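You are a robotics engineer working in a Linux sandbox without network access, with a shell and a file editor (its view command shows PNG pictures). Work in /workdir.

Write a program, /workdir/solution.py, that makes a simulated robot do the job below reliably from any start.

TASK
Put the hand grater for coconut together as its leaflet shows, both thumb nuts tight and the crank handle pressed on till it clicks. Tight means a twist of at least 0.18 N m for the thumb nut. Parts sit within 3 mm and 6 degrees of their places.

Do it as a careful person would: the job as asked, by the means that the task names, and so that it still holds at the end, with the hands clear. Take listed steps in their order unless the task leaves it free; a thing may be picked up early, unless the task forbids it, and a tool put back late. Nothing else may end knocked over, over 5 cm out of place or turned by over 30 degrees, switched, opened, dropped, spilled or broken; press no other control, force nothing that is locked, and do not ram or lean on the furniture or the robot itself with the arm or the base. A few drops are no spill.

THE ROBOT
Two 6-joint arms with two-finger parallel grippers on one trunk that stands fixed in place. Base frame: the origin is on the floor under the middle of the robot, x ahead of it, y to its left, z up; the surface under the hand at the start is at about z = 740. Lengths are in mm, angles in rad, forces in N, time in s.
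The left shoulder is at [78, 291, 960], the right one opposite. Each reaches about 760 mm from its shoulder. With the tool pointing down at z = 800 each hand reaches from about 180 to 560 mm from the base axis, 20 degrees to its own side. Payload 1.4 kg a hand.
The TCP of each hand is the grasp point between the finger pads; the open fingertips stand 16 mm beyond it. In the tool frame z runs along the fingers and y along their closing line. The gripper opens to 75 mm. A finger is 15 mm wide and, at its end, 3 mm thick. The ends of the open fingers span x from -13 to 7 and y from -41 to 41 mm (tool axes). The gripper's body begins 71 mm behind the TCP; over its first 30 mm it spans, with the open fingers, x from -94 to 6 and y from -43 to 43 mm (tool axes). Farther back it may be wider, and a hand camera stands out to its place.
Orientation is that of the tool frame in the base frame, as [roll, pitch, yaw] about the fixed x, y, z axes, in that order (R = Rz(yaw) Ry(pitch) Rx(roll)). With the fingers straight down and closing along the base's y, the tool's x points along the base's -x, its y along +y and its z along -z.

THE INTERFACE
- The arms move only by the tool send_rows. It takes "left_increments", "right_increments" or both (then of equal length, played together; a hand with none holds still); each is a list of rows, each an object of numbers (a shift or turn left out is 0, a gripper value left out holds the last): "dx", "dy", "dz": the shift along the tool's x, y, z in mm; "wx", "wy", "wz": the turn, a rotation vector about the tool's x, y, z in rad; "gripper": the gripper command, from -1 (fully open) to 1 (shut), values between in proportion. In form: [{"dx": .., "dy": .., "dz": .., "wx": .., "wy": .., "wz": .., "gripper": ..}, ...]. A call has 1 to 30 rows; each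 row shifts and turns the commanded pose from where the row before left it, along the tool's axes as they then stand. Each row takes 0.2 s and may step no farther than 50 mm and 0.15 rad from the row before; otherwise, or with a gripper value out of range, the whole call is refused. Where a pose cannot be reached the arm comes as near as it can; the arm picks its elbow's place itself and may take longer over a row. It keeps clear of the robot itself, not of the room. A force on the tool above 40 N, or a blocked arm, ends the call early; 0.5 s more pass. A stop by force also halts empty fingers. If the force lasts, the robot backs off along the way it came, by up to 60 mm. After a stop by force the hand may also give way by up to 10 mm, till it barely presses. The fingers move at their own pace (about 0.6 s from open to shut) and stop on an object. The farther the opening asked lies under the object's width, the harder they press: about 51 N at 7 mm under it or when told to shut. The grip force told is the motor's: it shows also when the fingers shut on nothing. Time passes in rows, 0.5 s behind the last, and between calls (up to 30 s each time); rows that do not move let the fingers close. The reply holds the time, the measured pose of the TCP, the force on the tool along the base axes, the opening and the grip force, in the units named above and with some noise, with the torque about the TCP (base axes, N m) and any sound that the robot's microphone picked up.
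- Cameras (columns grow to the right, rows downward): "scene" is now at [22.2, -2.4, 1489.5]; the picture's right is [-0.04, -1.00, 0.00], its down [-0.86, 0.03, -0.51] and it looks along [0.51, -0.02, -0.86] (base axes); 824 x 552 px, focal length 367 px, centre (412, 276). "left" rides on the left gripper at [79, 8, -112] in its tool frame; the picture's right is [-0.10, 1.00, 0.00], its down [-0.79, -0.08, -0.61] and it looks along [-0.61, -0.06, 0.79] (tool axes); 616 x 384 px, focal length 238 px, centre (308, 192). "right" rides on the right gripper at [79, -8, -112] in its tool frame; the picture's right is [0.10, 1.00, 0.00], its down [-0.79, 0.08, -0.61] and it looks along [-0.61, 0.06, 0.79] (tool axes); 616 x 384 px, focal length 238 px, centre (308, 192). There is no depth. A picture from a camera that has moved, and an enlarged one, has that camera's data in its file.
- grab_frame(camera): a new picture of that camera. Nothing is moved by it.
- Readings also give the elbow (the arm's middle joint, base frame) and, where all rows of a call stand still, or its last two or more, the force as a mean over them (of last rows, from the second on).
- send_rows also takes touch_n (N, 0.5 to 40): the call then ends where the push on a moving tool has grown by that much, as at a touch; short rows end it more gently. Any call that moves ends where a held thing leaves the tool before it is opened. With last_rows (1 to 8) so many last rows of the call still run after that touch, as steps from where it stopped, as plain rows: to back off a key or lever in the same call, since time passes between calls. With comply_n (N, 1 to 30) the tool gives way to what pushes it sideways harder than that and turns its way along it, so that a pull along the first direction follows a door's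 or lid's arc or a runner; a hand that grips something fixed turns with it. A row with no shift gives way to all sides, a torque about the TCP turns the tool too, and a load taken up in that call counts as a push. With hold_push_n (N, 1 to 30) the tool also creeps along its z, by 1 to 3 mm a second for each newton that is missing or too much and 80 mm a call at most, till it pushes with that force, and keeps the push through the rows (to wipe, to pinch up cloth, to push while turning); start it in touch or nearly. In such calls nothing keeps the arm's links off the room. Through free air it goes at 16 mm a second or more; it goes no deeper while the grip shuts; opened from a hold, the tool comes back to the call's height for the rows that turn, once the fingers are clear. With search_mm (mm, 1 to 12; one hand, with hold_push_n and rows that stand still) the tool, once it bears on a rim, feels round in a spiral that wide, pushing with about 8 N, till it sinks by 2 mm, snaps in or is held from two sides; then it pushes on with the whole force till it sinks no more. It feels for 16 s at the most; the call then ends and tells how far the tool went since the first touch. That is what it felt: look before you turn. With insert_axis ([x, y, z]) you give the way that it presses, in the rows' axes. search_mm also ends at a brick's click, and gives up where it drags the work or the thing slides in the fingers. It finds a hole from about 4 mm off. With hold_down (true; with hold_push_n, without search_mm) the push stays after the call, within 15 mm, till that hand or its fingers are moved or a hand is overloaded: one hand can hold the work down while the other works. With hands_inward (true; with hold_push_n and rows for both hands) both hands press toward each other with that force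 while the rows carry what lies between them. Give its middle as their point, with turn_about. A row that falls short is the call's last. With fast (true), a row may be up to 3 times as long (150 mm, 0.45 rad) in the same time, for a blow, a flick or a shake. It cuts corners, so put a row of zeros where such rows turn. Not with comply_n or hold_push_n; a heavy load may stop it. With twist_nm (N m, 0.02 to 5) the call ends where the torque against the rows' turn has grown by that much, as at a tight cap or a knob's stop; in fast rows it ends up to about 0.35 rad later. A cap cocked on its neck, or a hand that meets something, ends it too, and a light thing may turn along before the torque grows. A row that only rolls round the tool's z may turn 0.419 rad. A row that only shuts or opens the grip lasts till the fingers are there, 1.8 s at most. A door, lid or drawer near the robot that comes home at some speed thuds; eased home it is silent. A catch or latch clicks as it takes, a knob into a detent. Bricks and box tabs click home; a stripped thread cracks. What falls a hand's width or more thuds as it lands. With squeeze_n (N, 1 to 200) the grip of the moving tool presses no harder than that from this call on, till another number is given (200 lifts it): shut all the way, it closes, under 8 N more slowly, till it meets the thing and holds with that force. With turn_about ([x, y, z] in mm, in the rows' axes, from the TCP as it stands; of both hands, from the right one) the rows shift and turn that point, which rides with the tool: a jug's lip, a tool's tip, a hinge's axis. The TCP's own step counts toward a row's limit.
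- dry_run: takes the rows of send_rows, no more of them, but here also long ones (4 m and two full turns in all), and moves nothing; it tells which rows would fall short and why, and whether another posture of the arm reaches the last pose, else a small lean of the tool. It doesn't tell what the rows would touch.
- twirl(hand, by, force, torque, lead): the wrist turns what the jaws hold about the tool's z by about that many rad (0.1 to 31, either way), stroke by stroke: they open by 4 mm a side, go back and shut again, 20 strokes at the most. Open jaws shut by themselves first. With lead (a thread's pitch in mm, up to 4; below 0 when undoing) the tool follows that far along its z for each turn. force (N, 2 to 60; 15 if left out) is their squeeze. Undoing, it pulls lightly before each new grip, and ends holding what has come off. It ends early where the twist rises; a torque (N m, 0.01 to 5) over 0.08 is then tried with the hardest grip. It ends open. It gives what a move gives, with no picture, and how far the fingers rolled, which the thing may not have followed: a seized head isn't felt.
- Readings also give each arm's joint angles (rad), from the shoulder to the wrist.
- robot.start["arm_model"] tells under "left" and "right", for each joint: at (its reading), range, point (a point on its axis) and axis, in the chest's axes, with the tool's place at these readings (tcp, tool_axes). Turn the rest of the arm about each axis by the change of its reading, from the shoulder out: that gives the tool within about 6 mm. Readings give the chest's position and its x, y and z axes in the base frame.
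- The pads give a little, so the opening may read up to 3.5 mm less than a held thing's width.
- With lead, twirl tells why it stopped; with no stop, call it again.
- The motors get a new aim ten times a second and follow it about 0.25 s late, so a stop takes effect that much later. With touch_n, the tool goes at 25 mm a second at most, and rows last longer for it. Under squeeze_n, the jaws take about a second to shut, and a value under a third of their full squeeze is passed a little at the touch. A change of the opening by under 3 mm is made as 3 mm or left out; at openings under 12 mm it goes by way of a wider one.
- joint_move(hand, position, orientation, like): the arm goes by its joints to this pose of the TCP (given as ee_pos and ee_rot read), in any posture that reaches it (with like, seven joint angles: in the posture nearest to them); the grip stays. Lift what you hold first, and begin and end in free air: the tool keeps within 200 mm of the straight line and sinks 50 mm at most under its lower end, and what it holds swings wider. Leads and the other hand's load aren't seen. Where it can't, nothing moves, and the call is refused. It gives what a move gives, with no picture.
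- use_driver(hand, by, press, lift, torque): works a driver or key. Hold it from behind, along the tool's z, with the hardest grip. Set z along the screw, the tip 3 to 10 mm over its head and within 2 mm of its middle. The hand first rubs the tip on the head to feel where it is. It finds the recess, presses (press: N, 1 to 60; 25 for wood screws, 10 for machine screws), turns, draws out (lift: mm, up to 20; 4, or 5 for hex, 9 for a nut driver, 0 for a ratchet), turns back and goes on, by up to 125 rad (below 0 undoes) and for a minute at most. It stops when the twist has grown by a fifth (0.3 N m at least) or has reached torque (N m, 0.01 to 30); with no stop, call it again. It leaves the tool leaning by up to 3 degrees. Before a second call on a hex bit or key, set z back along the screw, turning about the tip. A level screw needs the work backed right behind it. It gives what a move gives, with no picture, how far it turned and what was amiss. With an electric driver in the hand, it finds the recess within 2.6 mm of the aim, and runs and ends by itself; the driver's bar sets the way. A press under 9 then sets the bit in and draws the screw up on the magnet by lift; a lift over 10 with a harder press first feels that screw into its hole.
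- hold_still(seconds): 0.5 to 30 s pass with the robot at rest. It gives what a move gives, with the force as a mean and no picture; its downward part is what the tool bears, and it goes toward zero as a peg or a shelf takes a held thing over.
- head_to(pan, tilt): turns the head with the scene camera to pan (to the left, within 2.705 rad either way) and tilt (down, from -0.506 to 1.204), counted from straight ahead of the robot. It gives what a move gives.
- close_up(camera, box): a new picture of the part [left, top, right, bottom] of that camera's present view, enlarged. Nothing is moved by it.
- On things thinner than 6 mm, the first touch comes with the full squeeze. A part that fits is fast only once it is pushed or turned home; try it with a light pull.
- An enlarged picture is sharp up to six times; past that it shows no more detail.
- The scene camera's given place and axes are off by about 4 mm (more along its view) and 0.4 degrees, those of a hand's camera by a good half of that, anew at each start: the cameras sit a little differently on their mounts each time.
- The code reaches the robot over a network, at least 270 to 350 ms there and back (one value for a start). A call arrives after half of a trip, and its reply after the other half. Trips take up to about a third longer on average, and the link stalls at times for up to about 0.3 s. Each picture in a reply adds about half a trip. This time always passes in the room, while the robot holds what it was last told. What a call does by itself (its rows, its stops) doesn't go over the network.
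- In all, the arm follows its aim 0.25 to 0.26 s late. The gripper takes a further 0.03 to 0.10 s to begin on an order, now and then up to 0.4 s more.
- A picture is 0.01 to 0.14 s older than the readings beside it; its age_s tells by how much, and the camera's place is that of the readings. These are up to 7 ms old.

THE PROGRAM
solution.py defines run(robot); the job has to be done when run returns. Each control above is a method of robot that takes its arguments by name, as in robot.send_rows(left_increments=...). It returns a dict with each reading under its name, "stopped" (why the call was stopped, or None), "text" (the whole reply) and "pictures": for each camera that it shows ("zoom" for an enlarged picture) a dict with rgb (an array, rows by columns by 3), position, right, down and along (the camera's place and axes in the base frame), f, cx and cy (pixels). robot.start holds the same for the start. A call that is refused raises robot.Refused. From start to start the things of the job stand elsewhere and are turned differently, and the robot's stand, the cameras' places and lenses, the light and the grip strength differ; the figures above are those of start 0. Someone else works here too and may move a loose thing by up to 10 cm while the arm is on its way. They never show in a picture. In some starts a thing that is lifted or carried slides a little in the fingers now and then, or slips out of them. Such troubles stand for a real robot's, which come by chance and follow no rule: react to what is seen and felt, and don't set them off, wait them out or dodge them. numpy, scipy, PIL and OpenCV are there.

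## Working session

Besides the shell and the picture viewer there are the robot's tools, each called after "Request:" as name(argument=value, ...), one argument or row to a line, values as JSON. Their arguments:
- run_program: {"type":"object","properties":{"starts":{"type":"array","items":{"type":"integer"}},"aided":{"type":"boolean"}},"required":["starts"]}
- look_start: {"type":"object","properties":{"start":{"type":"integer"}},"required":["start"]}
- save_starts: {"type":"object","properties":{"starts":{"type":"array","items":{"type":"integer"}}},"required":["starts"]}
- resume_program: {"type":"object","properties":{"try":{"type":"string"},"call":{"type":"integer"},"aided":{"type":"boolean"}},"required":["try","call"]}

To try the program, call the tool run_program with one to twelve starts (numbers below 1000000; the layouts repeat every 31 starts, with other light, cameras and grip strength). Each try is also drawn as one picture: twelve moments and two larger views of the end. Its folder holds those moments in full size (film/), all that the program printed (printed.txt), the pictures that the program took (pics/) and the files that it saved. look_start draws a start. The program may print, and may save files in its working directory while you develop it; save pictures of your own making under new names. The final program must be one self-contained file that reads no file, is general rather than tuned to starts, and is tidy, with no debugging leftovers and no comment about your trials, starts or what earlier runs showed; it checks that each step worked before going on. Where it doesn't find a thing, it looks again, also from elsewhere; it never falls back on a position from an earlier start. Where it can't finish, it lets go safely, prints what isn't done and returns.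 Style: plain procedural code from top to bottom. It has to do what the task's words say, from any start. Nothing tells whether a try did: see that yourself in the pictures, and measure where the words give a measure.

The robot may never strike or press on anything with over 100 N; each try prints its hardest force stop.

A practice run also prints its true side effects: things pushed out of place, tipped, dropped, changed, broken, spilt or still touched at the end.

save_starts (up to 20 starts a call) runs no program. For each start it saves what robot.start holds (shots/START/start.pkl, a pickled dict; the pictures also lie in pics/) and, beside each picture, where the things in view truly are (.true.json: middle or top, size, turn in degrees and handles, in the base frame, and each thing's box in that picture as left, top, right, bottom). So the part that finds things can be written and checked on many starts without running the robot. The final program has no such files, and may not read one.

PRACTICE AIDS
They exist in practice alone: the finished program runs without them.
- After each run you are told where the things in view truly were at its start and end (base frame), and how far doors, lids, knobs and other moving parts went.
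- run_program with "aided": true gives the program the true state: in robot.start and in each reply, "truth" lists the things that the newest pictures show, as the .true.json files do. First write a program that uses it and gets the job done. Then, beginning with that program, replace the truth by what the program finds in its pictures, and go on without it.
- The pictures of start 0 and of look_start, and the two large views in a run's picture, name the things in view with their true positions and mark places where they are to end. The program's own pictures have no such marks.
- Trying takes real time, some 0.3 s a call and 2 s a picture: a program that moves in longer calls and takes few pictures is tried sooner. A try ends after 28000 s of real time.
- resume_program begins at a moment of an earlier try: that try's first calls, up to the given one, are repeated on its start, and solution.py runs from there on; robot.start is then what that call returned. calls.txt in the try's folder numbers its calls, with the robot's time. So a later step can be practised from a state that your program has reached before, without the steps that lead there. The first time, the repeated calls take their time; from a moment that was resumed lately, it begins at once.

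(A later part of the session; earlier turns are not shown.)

```bash
cd /workdir; cat src/m6_plan.py
```

```text
# ---------------------------------------------------------------- choosing hands and grips

def grips_at(point, closing, width, opening, tilts=range(-60, 61, 10), down=(0, 0, -1), cost=0., beyond=0., aside=2., fits=True, slack=10.):
    """Grips that close on a point of a part along a line, either way round, tilted about that line.

    A grip that does not fit is only good for moving the part about on the table. To let go, the fingers open by slack.
    """
    found = []
    for y in (np.array(closing, float), -np.array(closing, float)):
        for tilt in tilts:
            z = rot(y * tilt * DEG) @ down
            found.append(Bag(T=axes(np.cross(y, z), y, z, point) @ pose((aside, 0, -beyond)), width=width, opening=opening,
                             cost=cost + (tilt / 60) ** 2, fits=fits, loose=width + slack))
    return found


def spins(axis, step):
    return [pose(w=np.array(axis) * a * DEG) for a in range(0, 360, step)]


def spun(grips, turns):
    return [Bag(**{**vars(grip), 'T': S @ grip.T}) for S in turns for grip in grips]


HALF_TURNS = spins(UP, 180)
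GRIPS = dict(
    pan=spun(sum([grips_at((x, 63.7, 29), (0, 1, 0), 2.6, 16, tilts=range(-40, 41, 10), cost=abs(x) / 80, slack=30)
                  for x in (0, 22, -22)]
                 + [grips_at((46.7, y, 27), (1, 0, 0), 2.6, 16, cost=.5, slack=16) for y in (0, 46, -46)], []), HALF_TURNS),
    block=spun(grips_at((0, 14, 33), (1, 0, 0), 23, 42)
               + grips_at((0, 12, 11), (1, 0, 0), 23, 42, (-50, -40, -20, 0, 20, 40, 50), UP, 2., fits=False)
               + grips_at((-10, 0, 24), (0, 1, 0), 40, 56, (-130, -110, -90, -70, -50, -40, 40, 50, 90), cost=1., beyond=8, fits=False)
               + grips_at((-10, 0, 14), (0, 1, 0), 40, 56, (-50, -40, 40, 50), UP, 2., 8, fits=False)
               + sum([grips_at((-6, y, 22), UP, 44, 60, range(-40, 41, 20), (1, 0, 0), 1., 4, fits=False) for y in (13, -13)], [])
               + grips_at((0, 12, 24), (1, 0, 0), 23, 42, (-110, -90, -70, 70, 90, 110), fits=False), HALF_TURNS)
    + grips_at((0, 0, 26), (0, 1, 0), 40, 58, cost=1., aside=5.5, fits=False),
    roller=spun(grips_at((2, 0, 0), (0, 1, 0), 46, 62, tilts=range(-45, 46, 15)), spins((1, 0, 0), 15)),
    hopper=grips_at((0, 0, 36), (0, 1, 0), 56, 75) + grips_at((0, 0, 36), (1, 0, 0), 66, 75, cost=.3),
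    nut=spun(grips_at((0, 0, 21), (0, 1, 0), 26, 42, tilts=range(-30, 46, 15)), spins(UP, 15)[:12])
    + spun(grips_at((0, 0, 21), (0, 1, 0), 26, 40, range(-130, 131, 10), cost=1., beyond=10, aside=1., fits=False),
           [pose(w=UP * turn * DEG) for turn in (0, 15, -15)])
    + spun(grips_at((0, 0, 13.8), UP, 27.6, 42, [0], (1, 0, 0), 2., 10, 1., False), spins(UP, 15))
    + spun(grips_at((0, 0, 5), (0, 1, 0), 15.6, 32, (-50, -40, -20, 0, 20, 40, 50), UP, 1., 13, 1., False), spins(UP, 30)[:6]),
    crank=sum([grips_at((21.7, 0, -28), (1, 0, 0), 6.6, 26, range(-40, 41, 10), (0, s, 0), beyond=8)
               + grips_at((21.7, 0, -28), (1, 0, 0), 6.6, 26, (-55, -45, -35, 35, 45, 55), (0, s, 0), 1., 13, fits=False)
               + grips_at((9, 0, 0), (0, 0, 1), 26.2, 44, range(-60, 61, 15), (0, s, 0), 1., 10, fits=False)
               + grips_at((12.5, 0, 0), (1, 0, 0), 25, 44, range(-60, 61, 15), (0, s, 0), 1., 10, fits=False)
               + grips_at((50, 0, -55), (0, 0, 1), 20.4, 40, range(-45, 46, 15), (0, s, 0), 1., 10, fits=False) for s in (1, -1)], []),
    pusher=spun(grips_at((0, 0, 73), (0, 1, 0), 30, 48, tilts=range(-60, 61, 15)), spins(UP, 15)[:12])
    + spun(grips_at((0, 0, 73), (0, 1, 0), 30, 48, (-85, 85), fits=False), spins(UP, 90)[:2]),
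    frame=spun(sum([grips_at((60, y, 112), (1, 0, 0), 16, 36) for y in (-50, 50)], []), HALF_TURNS))
AHEAD = 45.


def backed(T, d):
    return T @ pose((0, 0, -d))


def pick_poses(T):
    """The poses that a pick with the tool at T goes through."""
    return [T, backed(T, AHEAD / 2), backed(T, AHEAD), shifted(T, UP * 35)]


def strain(hand, stacks, push=None):
    """A cost for how near the joints come to their limits in these poses; endless if too near."""
    room = np.min([joint_room(hand, T, push) for T in stacks], 0)
    return np.where(room > .04 - .025 * now.daring, 1.5 * np.exp(-np.abs(room) / .12), np.inf)


def crowding(poses, opening, things):
    """A cost for how near the gripper comes to things in these poses; endless if too near."""
    least = np.inf
    for T in poses:
        least = min(least, hand_room(T, opening, things))
        if least < 1.5 - 3 * now.daring:
            return np.inf
    return 1.5 * np.exp(-least / 3)


def blindness(hand, T, opening, name, S, things):
    """A cost for how little the camera sees of a part at S when the tool is at T; endless if too little."""
    back = inv(T @ mount(hand))
    covers = [(finger_solids(opening), inv(mount(hand)), 1.5)] + [(thing.solids, back @ R, .3) for thing, R in things]
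    count = len(edge_points(now.lens[hand], SHAPES[kind_of(name)], back @ S, covers).u)
    return 8 * np.exp(-count / 12) if count > 15 else np.inf


def behind_clutter(hand, T):
    """A cost for other things on the table that may hide from the camera what the tool is to take at T."""
    P = np.linspace(T[:3, 3], (backed(T, AHEAD) @ mount(hand))[:3, 3], 12)[2:]
    return float((P[:, 2] < now.ground[cell_of(P)]).any())


def bad_luck(hand, T):
    """A cost for each time that a try with the tool near T has failed; endless for two, while other ways are left."""
    count = sum(hand == tried and gap(T, S) @ np.array([1, 100]) < 50 for tried, S in now.failed)
    return .8 * count if count < 2 + 5 * now.daring else np.inf


def put_poses(goal, grip):
    T = goal.T @ grip.T
    return [T, shifted(T, goal.above / 2), backed(T, 30)]


def over_table(T, grip):
    """Whether the gripper stays over the table when it takes a part at T with that grip."""
    return apply(T @ grip.T, gripper_shape(grip.opening).corners)[:, 2].min() > TABLE + 1.5 - 3 * now.daring


def take_costs(hand, take):
    """What it costs in strain and lean to pick with the tool at each of a stack of poses."""
    corners = apply(take, np.array([(x, s * y, z) for s in (1, -1) for x, y, z in (
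        (109., 29, -96), (109, 29, -139), (-98, 34, -215), (-97, 46, -61), (12, 46, -61))]))
    drawn_back = corners - take[..., None, :3, 2] * (AHEAD + 10)
    room = np.min([corners[..., 2] - TABLE, off_platform(corners), off_platform(drawn_back) - 6 + 10 * now.daring], 0).min(-1)
    return np.where(room < 2, np.inf, strain(hand, pick_poses(take)) + 1 + take[..., 2, 2] + 2 * np.exp(-np.abs(room) / 12))


def put_costs(grips, goals, hands):
    """What it costs in strain and lean to put a part down: for each hand, goal and grip."""
    put = np.array([goal.T for goal in goals])[:, None] @ np.array([grip.T for grip in grips])
    above = np.array([goal.above for goal in goals])[:, None]
    costs = np.array([strain(hand, [put, shifted(put, above), backed(put, 30)]) for hand in hands])
    if goals[0].push:
        costs += [strain(hand, [put], -unit(above) * goals[0].push) for hand in hands]
    own = [grip.cost if (over_table(goals[0].T, grip) if goals[0].on == 'table' else grip.fits) else np.inf for grip in grips]
    return costs + 1 + put[..., 2, 2] + own + np.array([[goal.cost] for goal in goals])


def choose(name, goals, start=None, patience=300):
    """The best hand, grip and goal to take a part from its pose, or from start, to one of the goals, or None."""
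    hands, grips, things, best = HANDS, GRIPS[kind_of(name)], obstacles([name]), None
    at_start, checks, holder = {}, 0, now.parts[name].on
    if not goals:
        return None
    if holder in HANDS and start is None:
        hands, grips, at_start = [holder], [Bag(**{**vars(now.grip[holder]), 'T': inv(relative(name))})], {0: 0}
    start = where(name) if start is None else start
    take = start @ np.array([grip.T for grip in grips])
    costs = put_costs(grips, goals, hands) + (0 if at_start else np.array([take_costs(hand, take) for hand in hands])[:, None])
    costs += np.array([[bad_luck(hand, T) for T in take] for hand in hands])[:, None]
    for index in np.argsort(costs, axis=None):
        h, k, g = np.unravel_index(index, costs.shape)
        if costs[h, k, g] >= (best.cost - .15 if best else np.inf) or checks > patience:
            break
        if g not in at_start:
            at_start[g] = crowding(pick_poses(take[g])[:3], grips[g].opening, things + [(now.parts[name].shape, start)])
            if at_start[g] < np.inf:
                at_start[g] += behind_clutter(hands[h], take[g])
                at_start[g] += blindness(hands[h], backed(take[g], AHEAD), grips[g].opening, name, start, things)
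        cost = costs[h, k, g] + at_start[g]
        if cost < (best.cost if best else np.inf):
            checks += 1
            cost += crowding(put_poses(goals[k], grips[g]), grips[g].loose, things)
            if cost < np.inf and goals[k].on != 'table':
                cost += blindness(hands[h], goals[k].T @ grips[g].T, grips[g].width, name, goals[k].T, things)
            if cost < (best.cost if best else np.inf):
                best = Bag(hand=hands[h], grip=grips[g], goal=goals[k], cost=cost)
    return best


def goal_on(on, T, above, cost=0., push=0., play=6.):
    """A place for a part on the frame or the table, and where it is brought first, in that carrier's axes.

    A part that is seen farther than play to one side has missed the fit.
    """
    S = where(on)
    return Bag(on=on, pose=T, T=S @ T, above=S[:3, :3] @ above, way=-unit(np.array(above, float)), far=norm(above),
               cost=cost, push=push, play=play)


def footprint(body, T, grow=0):
    """The cells under a body at T."""
    cells = np.zeros(CELLS, np.uint8)
    corners = (apply(T, body.corners)[:, 1::-1] - CORNER[::-1]) / CELL - .5
    cv2.fillConvexPoly(cells, cv2.convexHull(np.int32(corners * 16)), 1, shift=4)
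    return cv2.dilate(cells, np.ones((2 * grow + 1,) * 2)) > 0


def elbow_room(things, keep_clear):
    """For each cell, how far off the table's edge, the clutter, the things and the cells to keep clear are."""
    free = (now.ground <= TABLE) & ~np.any([footprint(*thing) for thing in things] + [~now.table | keep_clear], 0)
    return cv2.distanceTransform(np.uint8(free), cv2.DIST_L2, 5) * CELL


def lies_as(name):
    """The way of lying that is nearest to how a part lies, or lay before it was picked up."""
    on = now.parts[name].on
    T = now.picked_at[on] @ relative(name) if on in HANDS else where(name)
    return max(OUTLINES[kind_of(name)], key=lambda sort: rot(sort.rest)[2] @ T[2, :3])


def spots(name, keep_clear=False, sort=None):
    """Places on the table for a part, off the cells to keep clear."""
    body, sort, found = now.parts[name].shape, sort or lies_as(name), []
    room = elbow_room(obstacles([name]), keep_clear)
    start, middle = resting(kind_of(name), sort), apply(where(name), sort.core) * (1, 1, 0)
    places = np.stack(np.meshgrid(np.arange(200, 700, 20), np.arange(-700, 701, 20), [0]), -1).reshape(-1, 3)
    places = places[(room[cell_of(places)] > 20) & (np.hypot(places[:, 0] - 60, np.abs(places[:, 1]) - 300) < 560)]
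    for turn in spins(UP, 20):
        least = room[cell_of(apply(turn @ start, body.dots[::3]) + places[:, None])].min(1)
        found += [goal_on('table', shifted(turn @ start, p), UP * 30, 4 * np.exp(-free / 20) + norm(p - middle) / 500)
                  for p, free in zip(places, least) if free > 0]
    return found


def set_down_plan(name, places):
    """The best plan to set a part down on one of the cheapest places, or a few others, at which it has room."""
    places, things = sorted(places, key=lambda place: place.cost), obstacles([name])
    return choose(name, [place for place in places[:150] + places[150::1 + len(places) // 150]
                         if room_for(now.parts[name].shape, shifted(place.T, UP * 12), things, 10.) > 7])


def relay(name, goals, sort=None):
    """A plan that sets a part down where it can be taken anew for one of the goals, or None."""
    grips, things = GRIPS[kind_of(name)], obstacles([name])
    G, places = np.array([grip.T for grip in grips]), goals and spots(name, sort=sort)
    if not places:
        return None
    S, costs = min(places, key=lambda place: place.cost).T, put_costs(grips, goals, HANDS)
    ends = np.full((len(HANDS), len(grips)), np.inf)
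    for h, g in zip(*np.nonzero(np.isfinite(costs.min(1)) & [over_table(S, grip) for grip in grips])):
        for k in np.argsort(costs[h, :, g])[:12 if goals[0].on == 'table' else 3]:
            if ends[h, g] == np.inf > costs[h, k, g]:
                ends[h, g] = costs[h, k, g] + crowding(put_poses(goals[k], grips[g]), grips[g].loose, things)
    useful = np.argsort(ends.min(0))[:24]
    take = np.array([place.T for place in places])[:, None] @ G[useful]
    again = np.min([take_costs(hand, take) + ends[h, useful] for h, hand in enumerate(HANDS)], (0, 2))
    for place, cost in zip(places, again):
        place.cost += cost
    places = [place for place in places if place.cost < np.inf]
    for _ in range(12):
        plan = set_down_plan(name, places)
        if not plan or choose(name, goals, start=plan.goal.T):
            return plan
        places = [place for place in places if gap(place.T, plan.goal.T) @ np.array([1, 80]) > 60]
    return None


def turn_up(name):
    """A plan that lays a tipped part down so that it can be set upright from there, or else tips over one that is upside down."""
    first, *tipped = OUTLINES[kind_of(name)]
    upright = sorted(spots(name, sort=first), key=lambda place: place.cost)[:2000:23]
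    plan = next(filter(None, (relay(name, upright, sort) for sort in tipped[:2])), None)
    leaning = Bag(core=first.core, rest=np.array([0, 112, 0]) * DEG)
    return plan or where(name)[2, 2] < -.9 and set_down_plan(name, spots(name, sort=leaning))
```

```bash
cd /workdir; cat src/m7_handle.py src/m9_run.py
```

```text
# ---------------------------------------------------------------- picking up and letting go

EMPTY = 1.  # shut fingers read less than this opening


def park(hand):
    """Draw a hand back to its own side."""
    side = 1 if hand == 'left' else -1
    goal = ARM_BASE[hand] @ chain([side * .9, -.1, 1.75, 1.4, 0, 0])
    if gap(tool(hand), goal)[0] > 60:
        travel(hand, goal)


def clear_of(name, T, width):
    """How far back from the tool pose T, at which they hold a part, the fingers are clear of it."""
    body = [(now.parts[name].shape, where(name))]
    return next((back for back in range(20, 60, 4) if hand_room(backed(T, back), max(width - 4, 0), body) > 8), 60)


def room_behind(hand, T, opening, things, least, wanted):
    """How far the hand can draw straight back from T: as far as is wanted if there is room, and no less than least."""
    return next((back for back in np.arange(wanted, least, -4.)
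                 if hand_room(backed(T, back), opening, things) > 5 and joint_room(hand, backed(T, back)) > .02), least)


def reach_for(hand, name, grip):
    """Bring the open fingers round a part; before they come near it, look and correct till they are in line."""
    def ahead(back):
        return backed(where(name) @ grip.T, back)

    mouth = clear_of(name, ahead(0), grip.width)
    far = room_behind(hand, ahead(0), grip.opening, obstacles([name]), AHEAD, mouth + 10)
    back = mouth = min(mouth, far)
    park(other(hand))
    set_fingers(hand, grip.opening)
    now.failed.append((hand, ahead(0)))
    if hover(hand, ahead(far)):
        must_see(hand, name)
    approach(hand, ahead(far))
    must_see(hand, name)
    for _ in range(5):
        ease_in_air(hand, ahead(back))
        must_see(hand, name)
        off = untwist(inv(tool(hand)) @ ahead(mouth))
        say('reach', mouth, off[:3], off[3:] / DEG)
        back = mouth + 20 * touching(hand)
        if back == mouth and abs(off[1]) < (grip.opening - grip.width) / 6 and norm(off[:3]) < 6:
            break
    if back == mouth:
        ease(hand, ahead(0), step=12., shake=.6)
    if touching(hand) and gap(tool(hand), ahead(0))[0] > 7:
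        raise Trouble(f'the {hand} hand meets something on its way to the {name}')


def pick(hand, name, grip):
    reach_for(hand, name, grip)
    T = twist(untwist(inv(tool(hand)) @ where(name) @ grip.T) * (1, 0, 1, 0, 1, 0)) @ inv(grip.T)
    set_grip(hand, 0, squeeze_n=200)
    if not max(grip.width - 4.5, EMPTY) < opening_of(hand) < grip.width + 3:
        raise Trouble(f'the fingers did not close well on the {name}')
    now.grip[hand], now.picked_at[hand], now.bare_sag[hand] = grip, tool(hand), Bag(**vars(now.sag[hand]))
    note(name, hand, T, grip_spread(T, 1.5, .035))
    under_platform = off_platform(apply(where(name), now.parts[name].shape.dots) + UP * 35).min() < 6
    now.way_back[hand] = now.lifted_to[hand] = shifted(tool(hand), (90, 0, 12) if under_platform else UP * 35)
    if under_platform:
        slide(hand, shifted(tool(hand), UP * 12), step=8.)
    slide(hand, now.way_back[hand], step=15.)
    must_see(hand, name)
    now.failed.pop()


def let_go(hand, on):
    """Stop pushing, open the fingers and draw back; the part is then noted on the table or the frame."""
    name, T = held_by(hand), tool(hand)
    note(name, on, inv(where(on)) @ where(name), spread(1.5, .03))
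    back = room_behind(hand, T, now.grip[hand].loose, obstacles([name]), 34, clear_of(name, T, now.grip[hand].width))
    now.way_back[hand] = backed(T, back)
    slide(hand, T)
    set_grip(hand, now.grip[hand].loose)
    now.sag[hand] = now.bare_sag[hand]
    slide(hand, now.way_back.pop(hand), step=10.)


def aim(hand, goal, shift=0):
    """The tool's pose that brings its part to the goal, which is told on the frame or the table."""
    return shifted(where(goal.on) @ goal.pose, shift) @ inv(relative(held_by(hand)))


def miss(name, goal):
    """Where a part is, in the axes of its goal's carrier: its shift from the goal and its turn."""
    T = inv(where(goal.on)) @ where(name)
    return T[:3, 3] - goal.pose[:3, 3], rotvec(T[:3, :3] @ goal.pose[:3, :3].T)


def put_down(hand, goal):
    """Set the held part down on the table."""
    name = held_by(hand)
    approach(hand, aim(hand, goal, goal.above))
    look(hand, name)
    ease_in_air(hand, aim(hand, goal, UP * 8), step=12.)
    look(hand, name)
    ease(hand, aim(hand, goal), -UP * 2.5, step=6.)
    look(hand, name)
    let_go(hand, 'table')
    T = shifted(goal.pose, (where(name)[:3, 3] - goal.pose[:3, 3]) * (1, 1, 0))
    note(name, 'table', T, flat_spread(T, 60, .3))
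    absorb(slope(lambda: inv(tool(hand)) @ where(name), [hand, name]), inv(spread(2.5, .04)), np.zeros(6))


def move(name, plan):
    """Take a part to another place on the table. One that is let go leaning tips over there."""
    say('MOVE', name, plan.hand, round(plan.cost, 2), untwist(plan.grip.T), level(plan.goal.T))
    if held_by(plan.hand) != name:
        pick(plan.hand, name, plan.grip)
    put_down(plan.hand, plan.goal)
    if rot(lies_as(name).rest)[2] @ plan.goal.T[2, :3] < .98:
        search_anew(name)
    else:
        must_see(plan.hand, name)


def move_aside(name, keep_clear):
    plan = set_down_plan(name, spots(name, keep_clear))
    if not plan:
        raise Trouble(f'there is no other place for the {name}')
    move(name, plan)


def cells_near(P, mm):
    return norm(CELL_MIDDLES[..., :2] - P[:2], axis=-1) < mm


def make_way(name, planner):
    """Where the planner finds nothing for a part: move another that is in the way, or else allow narrower margins."""
    for blocker in [n for n, part in now.parts.items() if part.on == 'table' and n not in (name, 'frame')]:
        part, home = now.parts[blocker], now.parts[blocker].pose
        part.pose = shifted(home, (2000, 0, 0))
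        helps = planner()
        part.pose = home
        if helps:
            return move_aside(blocker, cells_near(where(blocker)[:3, 3], 70) | cells_near(where(name)[:3, 3], 130))
    near = cells_near(where(name)[:3, 3], 130) | cells_near(where('frame')[:3, 3], 230)
    now.ground = np.where(near, cv2.erode(now.ground, np.ones((3, 3))), now.ground)
    now.daring = min(now.daring + .2, 1)


def move_for(name, goals):
    """A plan that sets a part down, or up, on its way to one of the goals; or None."""
    usual = OUTLINES[kind_of(name)][0]
    return relay(name, goals, usual) or lies_as(name) is not usual and (relay(name, goals) or turn_up(name))


def fetch(name, goals):
    """Have a part in hand for one of the goals. Where no grip suits both ends, set it down elsewhere first."""
    for _ in range(5):
        plan = choose(name, goals())
        if plan:
            say('PLAN', name, plan.hand, round(plan.cost, 2), untwist(plan.grip.T), untwist(plan.goal.pose))
            if held_by(plan.hand) != name:
                pick(plan.hand, name, plan.grip)
            return plan
        plan = move_for(name, goals())
        if plan:
            move(name, plan)
        else:
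            make_way(name, lambda: choose(name, goals()) or move_for(name, goals()))
    now.lost.add(name)
    raise Trouble(f'no grip takes the {name} to its place')


# ---------------------------------------------------------------- putting a part into a fit

def toward(goal):
    return where(goal.on)[:3, :3] @ goal.way


def left_to_go(name, goal):
    return -miss(name, goal)[0] @ goal.way


def mouth_of(name, goal):
    """How far before its goal a part begins to come near what is there."""
    things = [(now.parts[n].shape, where(n)) for n in now.parts if n == 'frame' or now.parts[n].on == 'frame']
    T = where(goal.on) @ goal.pose
    return next((back for back in np.arange(goal.far, 0, -1.)
                 if room_for(now.parts[name].shape, shifted(T, -toward(goal) * back), things, 8.) < 6), 0)


def line_up(hand, goal, back, mm, deg):
    """Hold the part that far before its goal, and look and correct till it is in line."""
    name = held_by(hand)
    for tries in range(7):
        ease_in_air(hand, aim(hand, goal, -toward(goal) * back), step=15.)
        must_see(hand, name, goal.on)
        off, turned = miss(name, goal)
        say('line up', off, turned / DEG)
        if max(norm(np.cross(off, goal.way)) / mm, norm(turned) / (deg * DEG)) < 1 + .15 * tries:
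            break


def advance(hand, goal, back, push):
    """Ease the part on till it is that far before its goal, pushing so hard. Tells by how much it fell short."""
    name = held_by(hand)
    ease(hand, aim(hand, goal, -toward(goal) * back), toward(goal) * push, step=8.)
    doubt_more(name, grip_spread(relative(name), .3, .012))
    must_see(hand, name, goal.on)
    say('advance', back, push, miss(name, goal)[0], miss(name, goal)[1] / DEG)
    return left_to_go(name, goal) - back


def stir(hand, goal):
    """Press a part that has caught lightly on, and feel round for the way in. Friction makes the spiral narrower."""
    way = toward(goal)
    T = aim(hand, goal, way * (2 - left_to_go(held_by(hand), goal)))
    across = unit(np.cross(way, (1, 1, 1)))
    play(hand, [order_for(hand, shifted(T, rot(way * .66 * k) @ across * (3.5 + .18 * k)), way) for k in range(29)])


def work_in(hand, goal, back, pushes, near):
    """Bring the part that far before its goal, with these pushes in turn. Tells whether it got there."""
    for tries, push in enumerate(pushes):
        if tries == 1:
            stir(hand, goal)
        short = advance(hand, goal, back, push)
        if short < -3.5 - 3 * bool(back) or norm(np.cross(miss(held_by(hand), goal)[0], goal.way)) > goal.play:
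            return False
        if short < near:
            return True
    return False


def peek(hand, goal):
    """A wide part hides its place, so look at that from one side first."""
    places = [shifted(aim(hand, goal, goal.above) @ pose((0, side, 0)), UP * 20) for side in (130, -130)]
    for T in sorted(places, key=lambda T: gap(T, tool(hand))[0]):
        T = arm_errors(hand)[0] @ chain(within_reach(hand, T))
        if min(hand_room(T, 75, obstacles()), room_for(SHAPES['hopper'], T @ relative('hopper'), obstacles())) > 12:
            travel(hand, T)
            must_see(hand, 'hopper', 'frame')
            if fitted('frame'):
                return
    now.lost.add('frame')
    raise Trouble(f'the {hand} camera does not find the frame')


def put_in(hand, goal, mm, deg, pushes=(1.5, 3, 5, 8), near=1.2):
    """Carry the held part to a fit and put it in.

    Where it catches, draw it back and line it up anew, also a little nearer or farther: the camera judges that worst.
    """
    name = held_by(hand)
    if name == 'hopper':
        peek(hand, goal)
    approach(hand, aim(hand, goal, goal.above))
    ease_in_air(hand, aim(hand, goal, goal.above))
    must_see(hand, name, goal.on)
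    mouth = mouth_of(name, goal)
    sight = goal.pose[:3, 3] - (inv(where(goal.on)) @ camera(hand))[:3, 3]
    farther = unit(sight - goal.way * (sight @ goal.way))
    say('mouth', mouth)
    for aside in (0, 1.5, -1.5, 0, 3, -3):
        mark = Bag(**{**vars(goal), 'pose': shifted(goal.pose, farther * aside)})
        line_up(hand, mark, mouth, mm, deg)
        if (all(work_in(hand, mark, back, (0, 1, 2.5), 3) for back in np.arange(mouth - 11, 4, -25))
                and work_in(hand, mark, 0, pushes, near)):
            return
        slide(hand, shifted(tool(hand), toward(goal) * (left_to_go(name, goal) - mouth - 2)), step=10.)
    raise Trouble(f'the {name} does not go in')
# ---------------------------------------------------------------- after a trouble

def put_back(hand):
    """Lower what a hand holds, in whatever pose, to where it was picked up."""
    name = held_by(hand)
    approach(hand, now.lifted_to[hand])
    ease(hand, shifted(now.picked_at[hand], UP * 2), step=6., shake=.5)
    now.grip[hand] = Bag(width=opening_of(hand), loose=opening_of(hand) + 14)
    let_go(hand, 'table')
    now.lost.add(name)


def draw_back(hand):
    """Bring a hand out of wherever it is, and see whether and how it still holds its part."""
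    name = held_by(hand)
    if name:
        call('hold_still', seconds=.8)
        doubt_more(name, grip_spread(relative(name), 3, .08))
        now.lost.discard(name)
        if opening_of(hand) < EMPTY:
            note(name, 'table', where(name), spread(1, .01))
            now.sag[hand] = now.bare_sag[hand]
            now.lost.add(name)
    if hand in now.way_back:
        if not held_by(hand):
            slide(hand, tool(hand))
            if now.reply[hand + '_grasp_force'] > 3:
                set_grip(hand, opening_of(hand) + 14)
        slide(hand, now.way_back.pop(hand), step=12.)
    if held_by(hand) and not look(hand, name):
        put_back(hand)


def find_frame(places):
    """Look for a frame that has been moved; what is on it has gone along."""
    riders = {name: now.parts.pop(name) for name in list(now.parts) if now.parts[name].on == 'frame'}
    before = now.parts.pop('frame')
    try:
        for hand, T in places:
            look_from(hand, T)
            look(hand)
            if spot(now.view, 'frame', OUTLINES['frame']):
                for rider in riders.values():
                    rider.pose = HALF_TURNS[int(where('frame')[:3, 0] @ before.pose[:3, 0] < 0)] @ rider.pose
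                return
    finally:
        now.parts = {'frame': before, **riders, **now.parts}
    raise Trouble('the frame cannot be found')


def find_again(name):
    """Look for a lost part from high up: first where it was, then all around."""
    near = where(name)[:3, 3]
    in_air = now.parts[name].on == 'table' and apply(where(name), now.parts[name].shape.corners)[:, 2].min() > TABLE + 6
    places = sorted(viewpoints(), key=lambda place: -seen_well(*place, near) + norm(place[1][:3, 3] - near) / 1000)
    for hand, T in places[:0 if in_air else 2 if now.parts[name].on == 'table' else 5]:
        look_from(hand, T)
        if look(hand, name):
            return
    if name == 'frame':
        return find_frame(places[:6])
    search_anew(name)


def recover(afresh):
    for hand in HANDS:
        draw_back(hand)
        if afresh and held_by(hand):
            now.failed.append((hand, now.picked_at[hand]))
            put_back(hand)
    while now.lost:
        find_again(now.lost.pop())
    survey()


def persist(step, name):
    """Do a step; after a trouble, learn anew how things stand and try again, every third time with a new grip."""
    now.daring = now.lenience = 0.
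    for tries in range(8):
        try:
            if tries:
                recover(tries % 3 == 0)
            return step(name)
        except (Trouble, ValueError) as why:
            print(f'{name}: {why}')
            say('TROUBLE', name, why, '' if isinstance(why, Trouble) else __import__('traceback').format_exc())
    raise Trouble(f'the {name} could not be fitted')


def finish():
    """Set down what is still held, and take the hands away."""
    for hand in HANDS:
        try:
            draw_back(hand)
            if held_by(hand):
                plan = set_down_plan(held_by(hand), spots(held_by(hand)))
                if plan:
                    put_down(hand, plan.goal)
            park(hand)
        except Trouble as why:
            print(why)


# ---------------------------------------------------------------- the job

def find_parts(_):
    first = [(hand, viewpoint(hand, *place)) for hand in HANDS for place in ((25, 0, 0), (30, 1, 95), (25, 1, -95), (-20, 1, 0))]
    map_table(survey(first))


STEPS = [('parts', find_parts),
         ('pan', fit_pan),
         ('frame', bring_frame),
         ('block 1', lambda name: seat(name, block_goals)),
         ('block 2', lambda name: seat(name, block_goals)),
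         ('frame', bring_frame),
         ('roller', fit_roller),
         ('hopper', lambda name: seat(name, hopper_goals, .5, 3.)),
         ('nut 1', fit_nut),
         ('nut 2', fit_nut),
         ('crank', fit_crank),
         ('pusher', lambda name: seat(name, pusher_goals))]


def run(robot):
    begin(robot)
    to_do = list(STEPS)
    try:
        while to_do:
            name, step = to_do[0]
            persist(step, name)
            say('DONE', name)
            to_do.pop(0)
    except Exception as why:
        print(why)
        say('GIVE UP', __import__('traceback').format_exc())
    finish()
    print('Not done: ' + ', '.join(name for name, _ in to_do) if to_do else 'The grater is put together.')
```

```bash
cd /workdir; cat src/m8_steps.py
```

```text
# ---------------------------------------------------------------- the catch pan

def pan_goals():
    """The gripper is too wide for the walls, so the pan is set down short, if need be with its far end raised."""
    goals = [goal_on('frame', S @ pose((0, -72, 22.5), (pitch * DEG, 0, 0)) @ pose((0, 72 - short, 0)) @ turn,
                     S[:3, :3] @ (0, -45, 120), pitch / 25 + short / 100)
             for S in HALF_TURNS for turn in HALF_TURNS for short in (30, 36, 44, 53) for pitch in (0, 8, 15)]
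    others = obstacles(['pan', 'frame'])
    return [goal for goal in goals if room_for(SHAPES['pan'], goal.T, others) > 3]


def nudge_plan(place=(0, 0, 18)):
    """A hand and a pose, from the pan's middle, in which shut fingers press on its floor all the way home from that place."""
    things, best = obstacles(['pan']), None
    ends = [where('frame') @ pose(p) for p in ((0, *place[1:]), (0, 0, 18))]
    for y in (0, 15, -15, 30, -30):
        for tip in grips_at((0, y, 0), (1, 0, 0), 0, 0, tilts=range(-45, 46, 5), beyond=16, cost=abs(y) / 60):
            tip.T = shifted(tip.T, UP * (3 - apply(tip.T, gripper_shape(0).corners)[:, 2].min()))
            for hand in HANDS:
                cost = tip.cost + strain(hand, [S @ T for S in ends for T in (tip.T, backed(tip.T, 50))])
                cost += bad_luck(hand, ends[0] @ tip.T)
                if cost < (best.cost if best else np.inf):
                    cost += sum(crowding([shifted(S @ tip.T, UP * 8), backed(S @ tip.T, 50)], 0, things + [(SHAPES['pan'], S)])
                                for S in ends)
                    if cost < (best.cost if best else np.inf):
                        best = Bag(hand=hand, T=tip.T, cost=cost)
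    return best


def pan_home():
    return pose((0, 0, 18)) @ HALF_TURNS[int(relative('pan')[0, 0] < 0)]


def note_pan(shift, mm, ridge):
    """Note the pan anew, shifted on the frame: with one end on the ridge at that side (1 or -1), or flat (0)."""
    T = inv(where('frame')) @ shifted(where('pan'), shift)
    y = ridge * max(ridge * T[1, 3], 3) if ridge else np.clip(T[1, 3], -3, 3)
    tilt = 4.5 / (132 - min(abs(y), 60)) * ridge
    T = pose((T[0, 3], y, 18 + 65 * abs(tilt)), (tilt, 0, 0)) @ pose(w=(0, 0, np.arctan2(T[1, 0], T[0, 0])))
    note('pan', 'frame', T, spread((min(mm, 2.5), mm if ridge else mm / 2, .2), (.003, .003, .025)))


def pan_ridge():
    """The side at which the pan is seen to lie on a ridge, or 0."""
    lean, height = relative('pan')[1, 2], relative('pan')[2, 3] - 18
    return -np.sign(lean) * (abs(lean) > .55 * DEG and height + 65 * abs(lean) > .9)


def pan_within(mm):
    off, turned = miss('pan', goal_on('frame', pan_home(), UP))
    return norm(off[:2]) < mm and abs(off[2]) < 1.2 and abs(turned[2]) < 4 * DEG and not pan_ridge()


def view_pan():
    """Measure the pan from high over the frame, where its outline on the red shows its place best."""
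    def cost(place):
        hand, T = place
        x, y = (inv(where('frame')) @ T @ mount(hand))[:2, 3]
        return (strain(hand, [T]) + crowding([T], 0, obstacles()) + bad_luck(hand, T)
                + abs(x) / 150 + abs(y) / 60 + gap(T, tool(hand))[0] / 400)

    views = spun(grips_at((0, 0, 36), (0, 1, 0), 0, 0, range(-45, 46, 15), beyond=145), spins(UP, 30)[:6])
    place = min(((hand, where('frame') @ view.T) for hand in HANDS for view in views), key=cost)
    if cost(place) < np.inf:
        now.failed.append(place)
        look_from(*place)
        note_pan(0, 3, pan_ridge())
        must_see(place[0], 'pan', 'frame')
        now.failed.pop()
        by_colour = Bag(**{**vars(now.view), 'image': now.view.image * np.float32((.3, 1, 1)), 'edges': None})
        note_pan(0, 3, pan_ridge())
        measure(by_colour, 'pan', body=PAN_OUTLINE)
        now.pan_is_flat = not pan_ridge()
        say('pan from above', rel('pan'), 'eye', (inv(where('frame')) @ camera(place[0]))[:3, 3])


def slide_pan(hand, tip, force=3.5):
    """Press on the pan's floor, draw the pan off the ridge and up to the other one, then to the middle."""
    def way_home():
        return where('frame')[:3, :3] @ (miss('pan', goal_on('frame', pan_home(), UP))[0] * (-1, -1, 0))

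    ease(hand, tip, -UP * force, step=5.)
    look(hand, 'pan', 'frame')
    turned, friction = tool(hand)[:3, :3].T, 2. if pan_ridge() else 1.
    for tries in range(12):
        way, ridge, before = way_home(), pan_ridge(), tool(hand)[:3, 3]
        say('pan', rel('pan'), 'friction', round(friction, 1), 'tip', (inv(where('pan')) @ tool(hand))[:3, 3])
        if norm(way) < 1 + .06 * tries and not ridge:
            break
        last = ridge and norm(way) < 22
        step = way - where('frame')[:3, 1] * ridge * 9 if last else way * min(1, 25 / norm(way), 1 - 8 * abs(ridge) / norm(way))
        ease(hand, axes(*turned, before + step), unit(step) * friction - UP * force, step=5.)
        moved = (tool(hand)[:3, 3] - before) * (1, 1, 0)
        note_pan(moved, 1 + .3 * norm(moved), 0 if last else ridge)
        look(hand, 'pan', 'frame')
        if not last:
            friction = np.clip(friction + np.clip(.25 * (step - way + way_home()) @ unit(step), -.6, .6), 0, 4)
    here = axes(*turned, tool(hand)[:3, 3])
    slide(hand, here, step=8.)
    slide(hand, shifted(here, UP * 20), step=12.)
    look(hand, 'pan', 'frame')


def nudge_pan():
    """Bring the pan to the middle with shut fingers."""
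    plan = nudge_plan(relative('pan')[:3, 3])
    if not plan:
        now.daring = min(now.daring + .25, 1)
        raise Trouble('no hand reaches into the pan')
    say('nudge', plan.hand, plan.cost, untwist(plan.T))

    def tip():
        return where('frame') @ pose(relative('pan')[:3, 3] * (.5, 1, 1)) @ plan.T

    park(other(plan.hand))
    set_fingers(plan.hand, 0)
    now.failed.append((plan.hand, tip()))
    approach(plan.hand, backed(tip(), 50))
    must_see(plan.hand, 'pan', 'frame')
    ease_in_air(plan.hand, shifted(tip(), UP * 8), step=15.)
    must_see(plan.hand, 'pan', 'frame')
    now.failed.pop()
    say('pan before', rel('pan'))
    slide_pan(plan.hand, tip())
    say('pan after', rel('pan'))
    slide(plan.hand, backed(tip(), 50))


def centre_pan():
    """Nudge the pan till it is seen to lie flat in the middle. One that is far off needs no closer look first."""
    for tries, mm in enumerate((1.8, 1.8, 2., 2.2, 2.5)):
        if tries:
            nudge_pan()
        if abs(relative('pan')[1, 3]) < 10:
            view_pan()
            now.pan_is_home = pan_within(mm + now.daring)
            if now.pan_is_home:
                return
    raise Trouble('the pan is not in the middle')


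def lay_pan():
    plan = fetch('pan', pan_goals)
    put_in(plan.hand, plan.goal, 1.2, 1., near=2.5)
    let_go(plan.hand, 'frame')
    now.pan_is_flat = False
    note_pan(0, 2.5, np.sign(relative('pan')[1, 3]))
    must_see(plan.hand, 'pan', 'frame')


# ---------------------------------------------------------------- blocks, roller, hopper and pusher

def seat(name, goals, deg=1., near=1.2):
    """Put a part in from above, let it go and see that it stays there. One that does not counts as loose again."""
    if now.parts[name].on != 'frame':
        plan = fetch(name, goals)
        put_in(plan.hand, plan.goal, .8, deg, near=near)
        now.last_goal = plan.goal
        let_go(plan.hand, 'frame')
        must_see(plan.hand, name, 'frame')
    off, turned = miss(name, now.last_goal)
    say('seated', name, off, turned / DEG)
    if abs(off[2]) > near + 1 or norm(off) > 6:
        note(name, 'table', where(name), spread(1.5, .03))
        raise Trouble(f'the {name} is not down in its place')
    note(name, 'frame', inv(where('frame')) @ where(now.last_goal.on) @ now.last_goal.pose, spread(.7, .01))


def free_sides(kind):
    """The ends of the frame that still lack a block, or a nut, as half turns."""
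    taken = [np.sign(relative(n)[0, 3]) for n, part in now.parts.items() if kind_of(n) == kind and part.on == 'frame']
    return [S for S in HALF_TURNS if np.sign(S[0, 0]) not in taken]


def block_goals():
    return [goal_on('frame', S @ pose((60, 0, 82)) @ turn, UP * 68) for S in free_sides('block') for turn in HALF_TURNS]


def roller_goals():
    """The long end goes to a side at which the crank can be pressed on."""
    goals = []
    for S in HALF_TURNS:
        cost = min(crank_cost(S), 20)
        goals += [goal_on('frame', S @ pose((0, 0, 100)) @ turn, UP * 62, cost) for turn in spins((1, 0, 0), 15)]
    return [goal for goal in goals if goal.cost < min(g.cost for g in goals) + 1.1]


def hopper_goals():
    return [goal_on('frame', S @ pose((0, 0, 128)), UP * 40) for S in HALF_TURNS]


def pusher_goals():
    return [goal_on('hopper', S @ pose((0, 0, 5.5)), UP * 64) for S in HALF_TURNS]


# ---------------------------------------------------------------- the thumb nuts

NUT_LOOSE, NUT_TIGHT, PITCH = 137., 130.4, 1.


def nut_goals():
    return [goal_on('frame', S @ pose((60, 55, NUT_LOOSE)) @ turn, UP * 30, play=3.8)
            for S in free_sides('nut') for turn in spins(UP, 15)]


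def stroke_plan(name):
    """The hand, the grip and the arc of angles with which a nut on its stud is turned fastest, or None."""
    best, angles, things = None, np.arange(0, 720, 5), obstacles([name])
    turns = where('frame') @ pose((*relative(name)[:2, 3], NUT_TIGHT)) @ np.array(spins(UP, 5))
    for tilt in range(-70, 31, 10):
        grip = grips_at((0, 0, 22.5), (0, 1, 0), 26.8, 42, tilts=[tilt], beyond=7)[0]
        T, clear = turns @ grip.T, {}
        for hand in HANDS:
            good = strain(hand, [T, shifted(T, UP * 8), backed(T, 25)]) < .95
            if best and good.sum() * 5 <= best.worth:
                continue
            for k in np.flatnonzero(good):
                if k not in clear:
                    clear[k] = hand_room(T[k], grip.opening, things) > 3
                good[k] = clear[k]
            run = 0
            for angle, fine in zip(angles, np.tile(good, 2)):
                run = run + 5 if fine else 0
                first = T[angle // 5 % 72]
                worth = min(run - 5, 150) * (1 - abs(tilt) / 250) / (1 + bad_luck(hand, first))
                if worth > (best.worth if best else 15) and blindness(hand, first, grip.opening, name, turns[0], things) < 1.2:
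                    best = Bag(hand=hand, grip=grip, first=angle, last=angle - min(run - 5, 150), worth=worth)
    return best


def tighten(name):
    """Turn a nut down its stud stroke by stroke, till it is seen to be seated and withstands a firm twist."""
    place = relative(name)[:3, 3]
    place = np.array([60 * np.sign(place[0]), 55 * np.sign(place[0]), np.clip(place[2], NUT_TIGHT, NUT_LOOSE)])
    note(name, 'frame', pose(place), spread((.5, .5, 1.5), .005))
    plan = stroke_plan(name)
    if not plan:
        make_way(name, lambda: stroke_plan(name))
        raise Trouble(f'no hand can turn the {name}')
    say('STROKES', plan.hand, plan.first, plan.last, untwist(plan.grip.T))
    hand = plan.hand

    def at(angle):
        return where('frame') @ pose(relative(name)[:3, 3], UP * angle * DEG) @ plan.grip.T

    def arc(start, end, step, push=None):
        count = int(abs(end - start) / step) + 2
        return [now.order[hand]] + [order_for(hand, at(angle), push) for angle in np.linspace(start, end, count)[1:29]]

    park(other(hand))
    set_fingers(hand, plan.grip.opening)
    now.failed.append((hand, at(plan.first)))
    approach(hand, backed(at(plan.first), 25))
    must_see(hand, name, 'frame')
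    turned, unseen, resisted, stuck = 0., np.inf, False, 0
    while turned < 12 * 360 and stuck < 5:
        if unseen > 280 or resisted:
            ease_in_air(hand, at(plan.first), step=12.)
            doubt_more('frame', flat_spread(where('frame'), 1.5, .015))
            must_see(hand, name, 'frame')
            unseen = 0
        final = resisted and relative(name)[2, 3] < NUT_TIGHT + 3
        if final:
            resisted = play(hand, arc(plan.first, max(plan.last, plan.first - 55), 2.), 0, 'torque', twist_nm=.4, squeeze_n=35)
        else:
            stroke = arc(plan.first, plan.last, 8., -UP * 1.5 * (relative(name)[2, 3] > NUT_LOOSE - 1.5))
            resisted = play(hand, stroke, 0, 'torque', twist_nm=.25, squeeze_n=20)
        if abs(opening_of(hand) - plan.grip.width) > 4:
            raise Trouble(f'the fingers did not close well on the {name}')
        R = where('frame')[:3, :3].T @ tool(hand)[:3, :3] @ plan.grip.T[:3, :3].T
        by = (plan.first - np.arctan2(R[1, 0], R[0, 0]) / DEG + 30) % 360 - 30
        if resisted: say('stroke', round(turned), round(by), final, resisted, rel(name)[2], now.reply[hand + '_torque'])
        if final and resisted:
            now.failed.pop()
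            set_grip(hand, plan.grip.opening)
            return slide(hand, backed(tool(hand), 25), step=10.)
        turned, unseen, stuck = turned + by, unseen + by, stuck + 1 if by < 10 else 0
        now.parts[name].pose[2, 3] -= min(PITCH * by / 360, relative(name)[2, 3] - NUT_TIGHT)
        doubt_more(name, spread((0, 0, by / 150), 0))
        play(hand, arc(plan.first - by, plan.first, 8.), plan.grip.opening)
    raise Trouble(f'the {name} does not get tight')


def fit_nut(name):
    if now.parts[name].on != 'frame':
        plan = fetch(name, nut_goals)
        put_in(plan.hand, plan.goal, .8, 1.5, pushes=(1, 2, 3), near=2.5)
        let_go(plan.hand, 'frame')
    tighten(name)


# ---------------------------------------------------------------- the crank

CRANK_LOOSE, CRANK_HOME = 88., 86.5


def crank_side():
    return HALF_TURNS[int(relative('roller')[0, 0] < 0)]


def crank_zone(S):
    return footprint(Bag(corners=box(70, 175, -75, 75, 0, 1).corners), where('frame') @ S)


def pusher_in_way(S):
    return (crank_zone(S) & footprint(SHAPES['pusher'], where('pusher'))).any()


def crank_goals(S=None):
    """The crank slides freely up to here; S is the half turn that leads to the roller's long end."""
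    S = crank_side() if S is None else S
    goals = [goal_on('frame', S @ pose((CRANK_LOOSE, 0, 100)) @ turn, S[:3, :3] @ (40, 0, 0), (1 - turn[2, 2]) / 3, push=25.)
             for turn in spins((1, 0, 0), 15)]
    return [goal for goal in goals if min(room_for(SHAPES['crank'], shifted(goal.T, goal.above * k), []) for k in (0, 1)) > 4]


def crank_cost(S):
    """What it will cost to press the crank on at that end of the frame."""
    goals, grips = crank_goals(S), [grip for grip in GRIPS['crank'] if over_table(resting('crank', lies_as('crank')), grip)]
    things = [(SHAPES[kind], where('frame') @ pose(p)) for kind, p in (
        ('frame', (0, 0, 0)), ('hopper', (0, 0, 128)), ('nut', (60, 55, NUT_TIGHT)), ('nut', (-60, -55, NUT_TIGHT)))]
    costs = put_costs(grips, goals, HANDS).min(0)
    for k, g in zip(*np.unravel_index(np.argsort(costs, axis=None)[:40], costs.shape)):
        cost = costs[k, g] + crowding(put_poses(goals[k], grips[g]), grips[g].loose, things)
        if cost < np.inf:
            return cost + (0 if choose('crank', goals) else 1) + pusher_in_way(S)
    return np.inf


def press_home(hand, goal):
    """Press the held crank on in short pushes, each firmer than the last, till it clicks."""
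    now.heard = ''
    for force in (22, 23.5, 25, 27, 29):
        rest, firm, peak = [order_for(hand, aim(hand, goal), toward(goal) * f) for f in (2, 16, force)]
        rise = paced([now.order[hand], firm], 20.) + [firm] + paced([firm, peak], 20.) + [peak] * 2
        play(hand, rise + paced([peak, rest], 30.), ends_by='blocked')
        say('pressed', force, now.heard)
        if 'snap' in now.heard or 'click' in now.heard:
            return
        doubt_more('frame', flat_spread(where('frame'), 3, .01))
        doubt_more('crank', grip_spread(relative('crank'), 1, .02))
        must_see(hand, 'crank', 'frame')
    raise Trouble('the crank does not click')


def fit_crank(_):
    if pusher_in_way(crank_side()):
        move_aside('pusher', crank_zone(crank_side()))
    plan = fetch('crank', crank_goals)
    put_in(plan.hand, plan.goal, 1., 1., pushes=(3, 6), near=2.5)
    press_home(plan.hand, plan.goal)
    doubt_more('frame', flat_spread(where('frame'), 2, .01))
    look(plan.hand, 'crank', 'frame')
    now.heard = ''
    let_go(plan.hand, 'frame')
    note('crank', 'frame', crank_side() @ pose((CRANK_HOME, 0, 100)), spread(1.5, (.2, .02, .02)))
    if 'thud' in now.heard:
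        must_see(plan.hand, 'crank')
```

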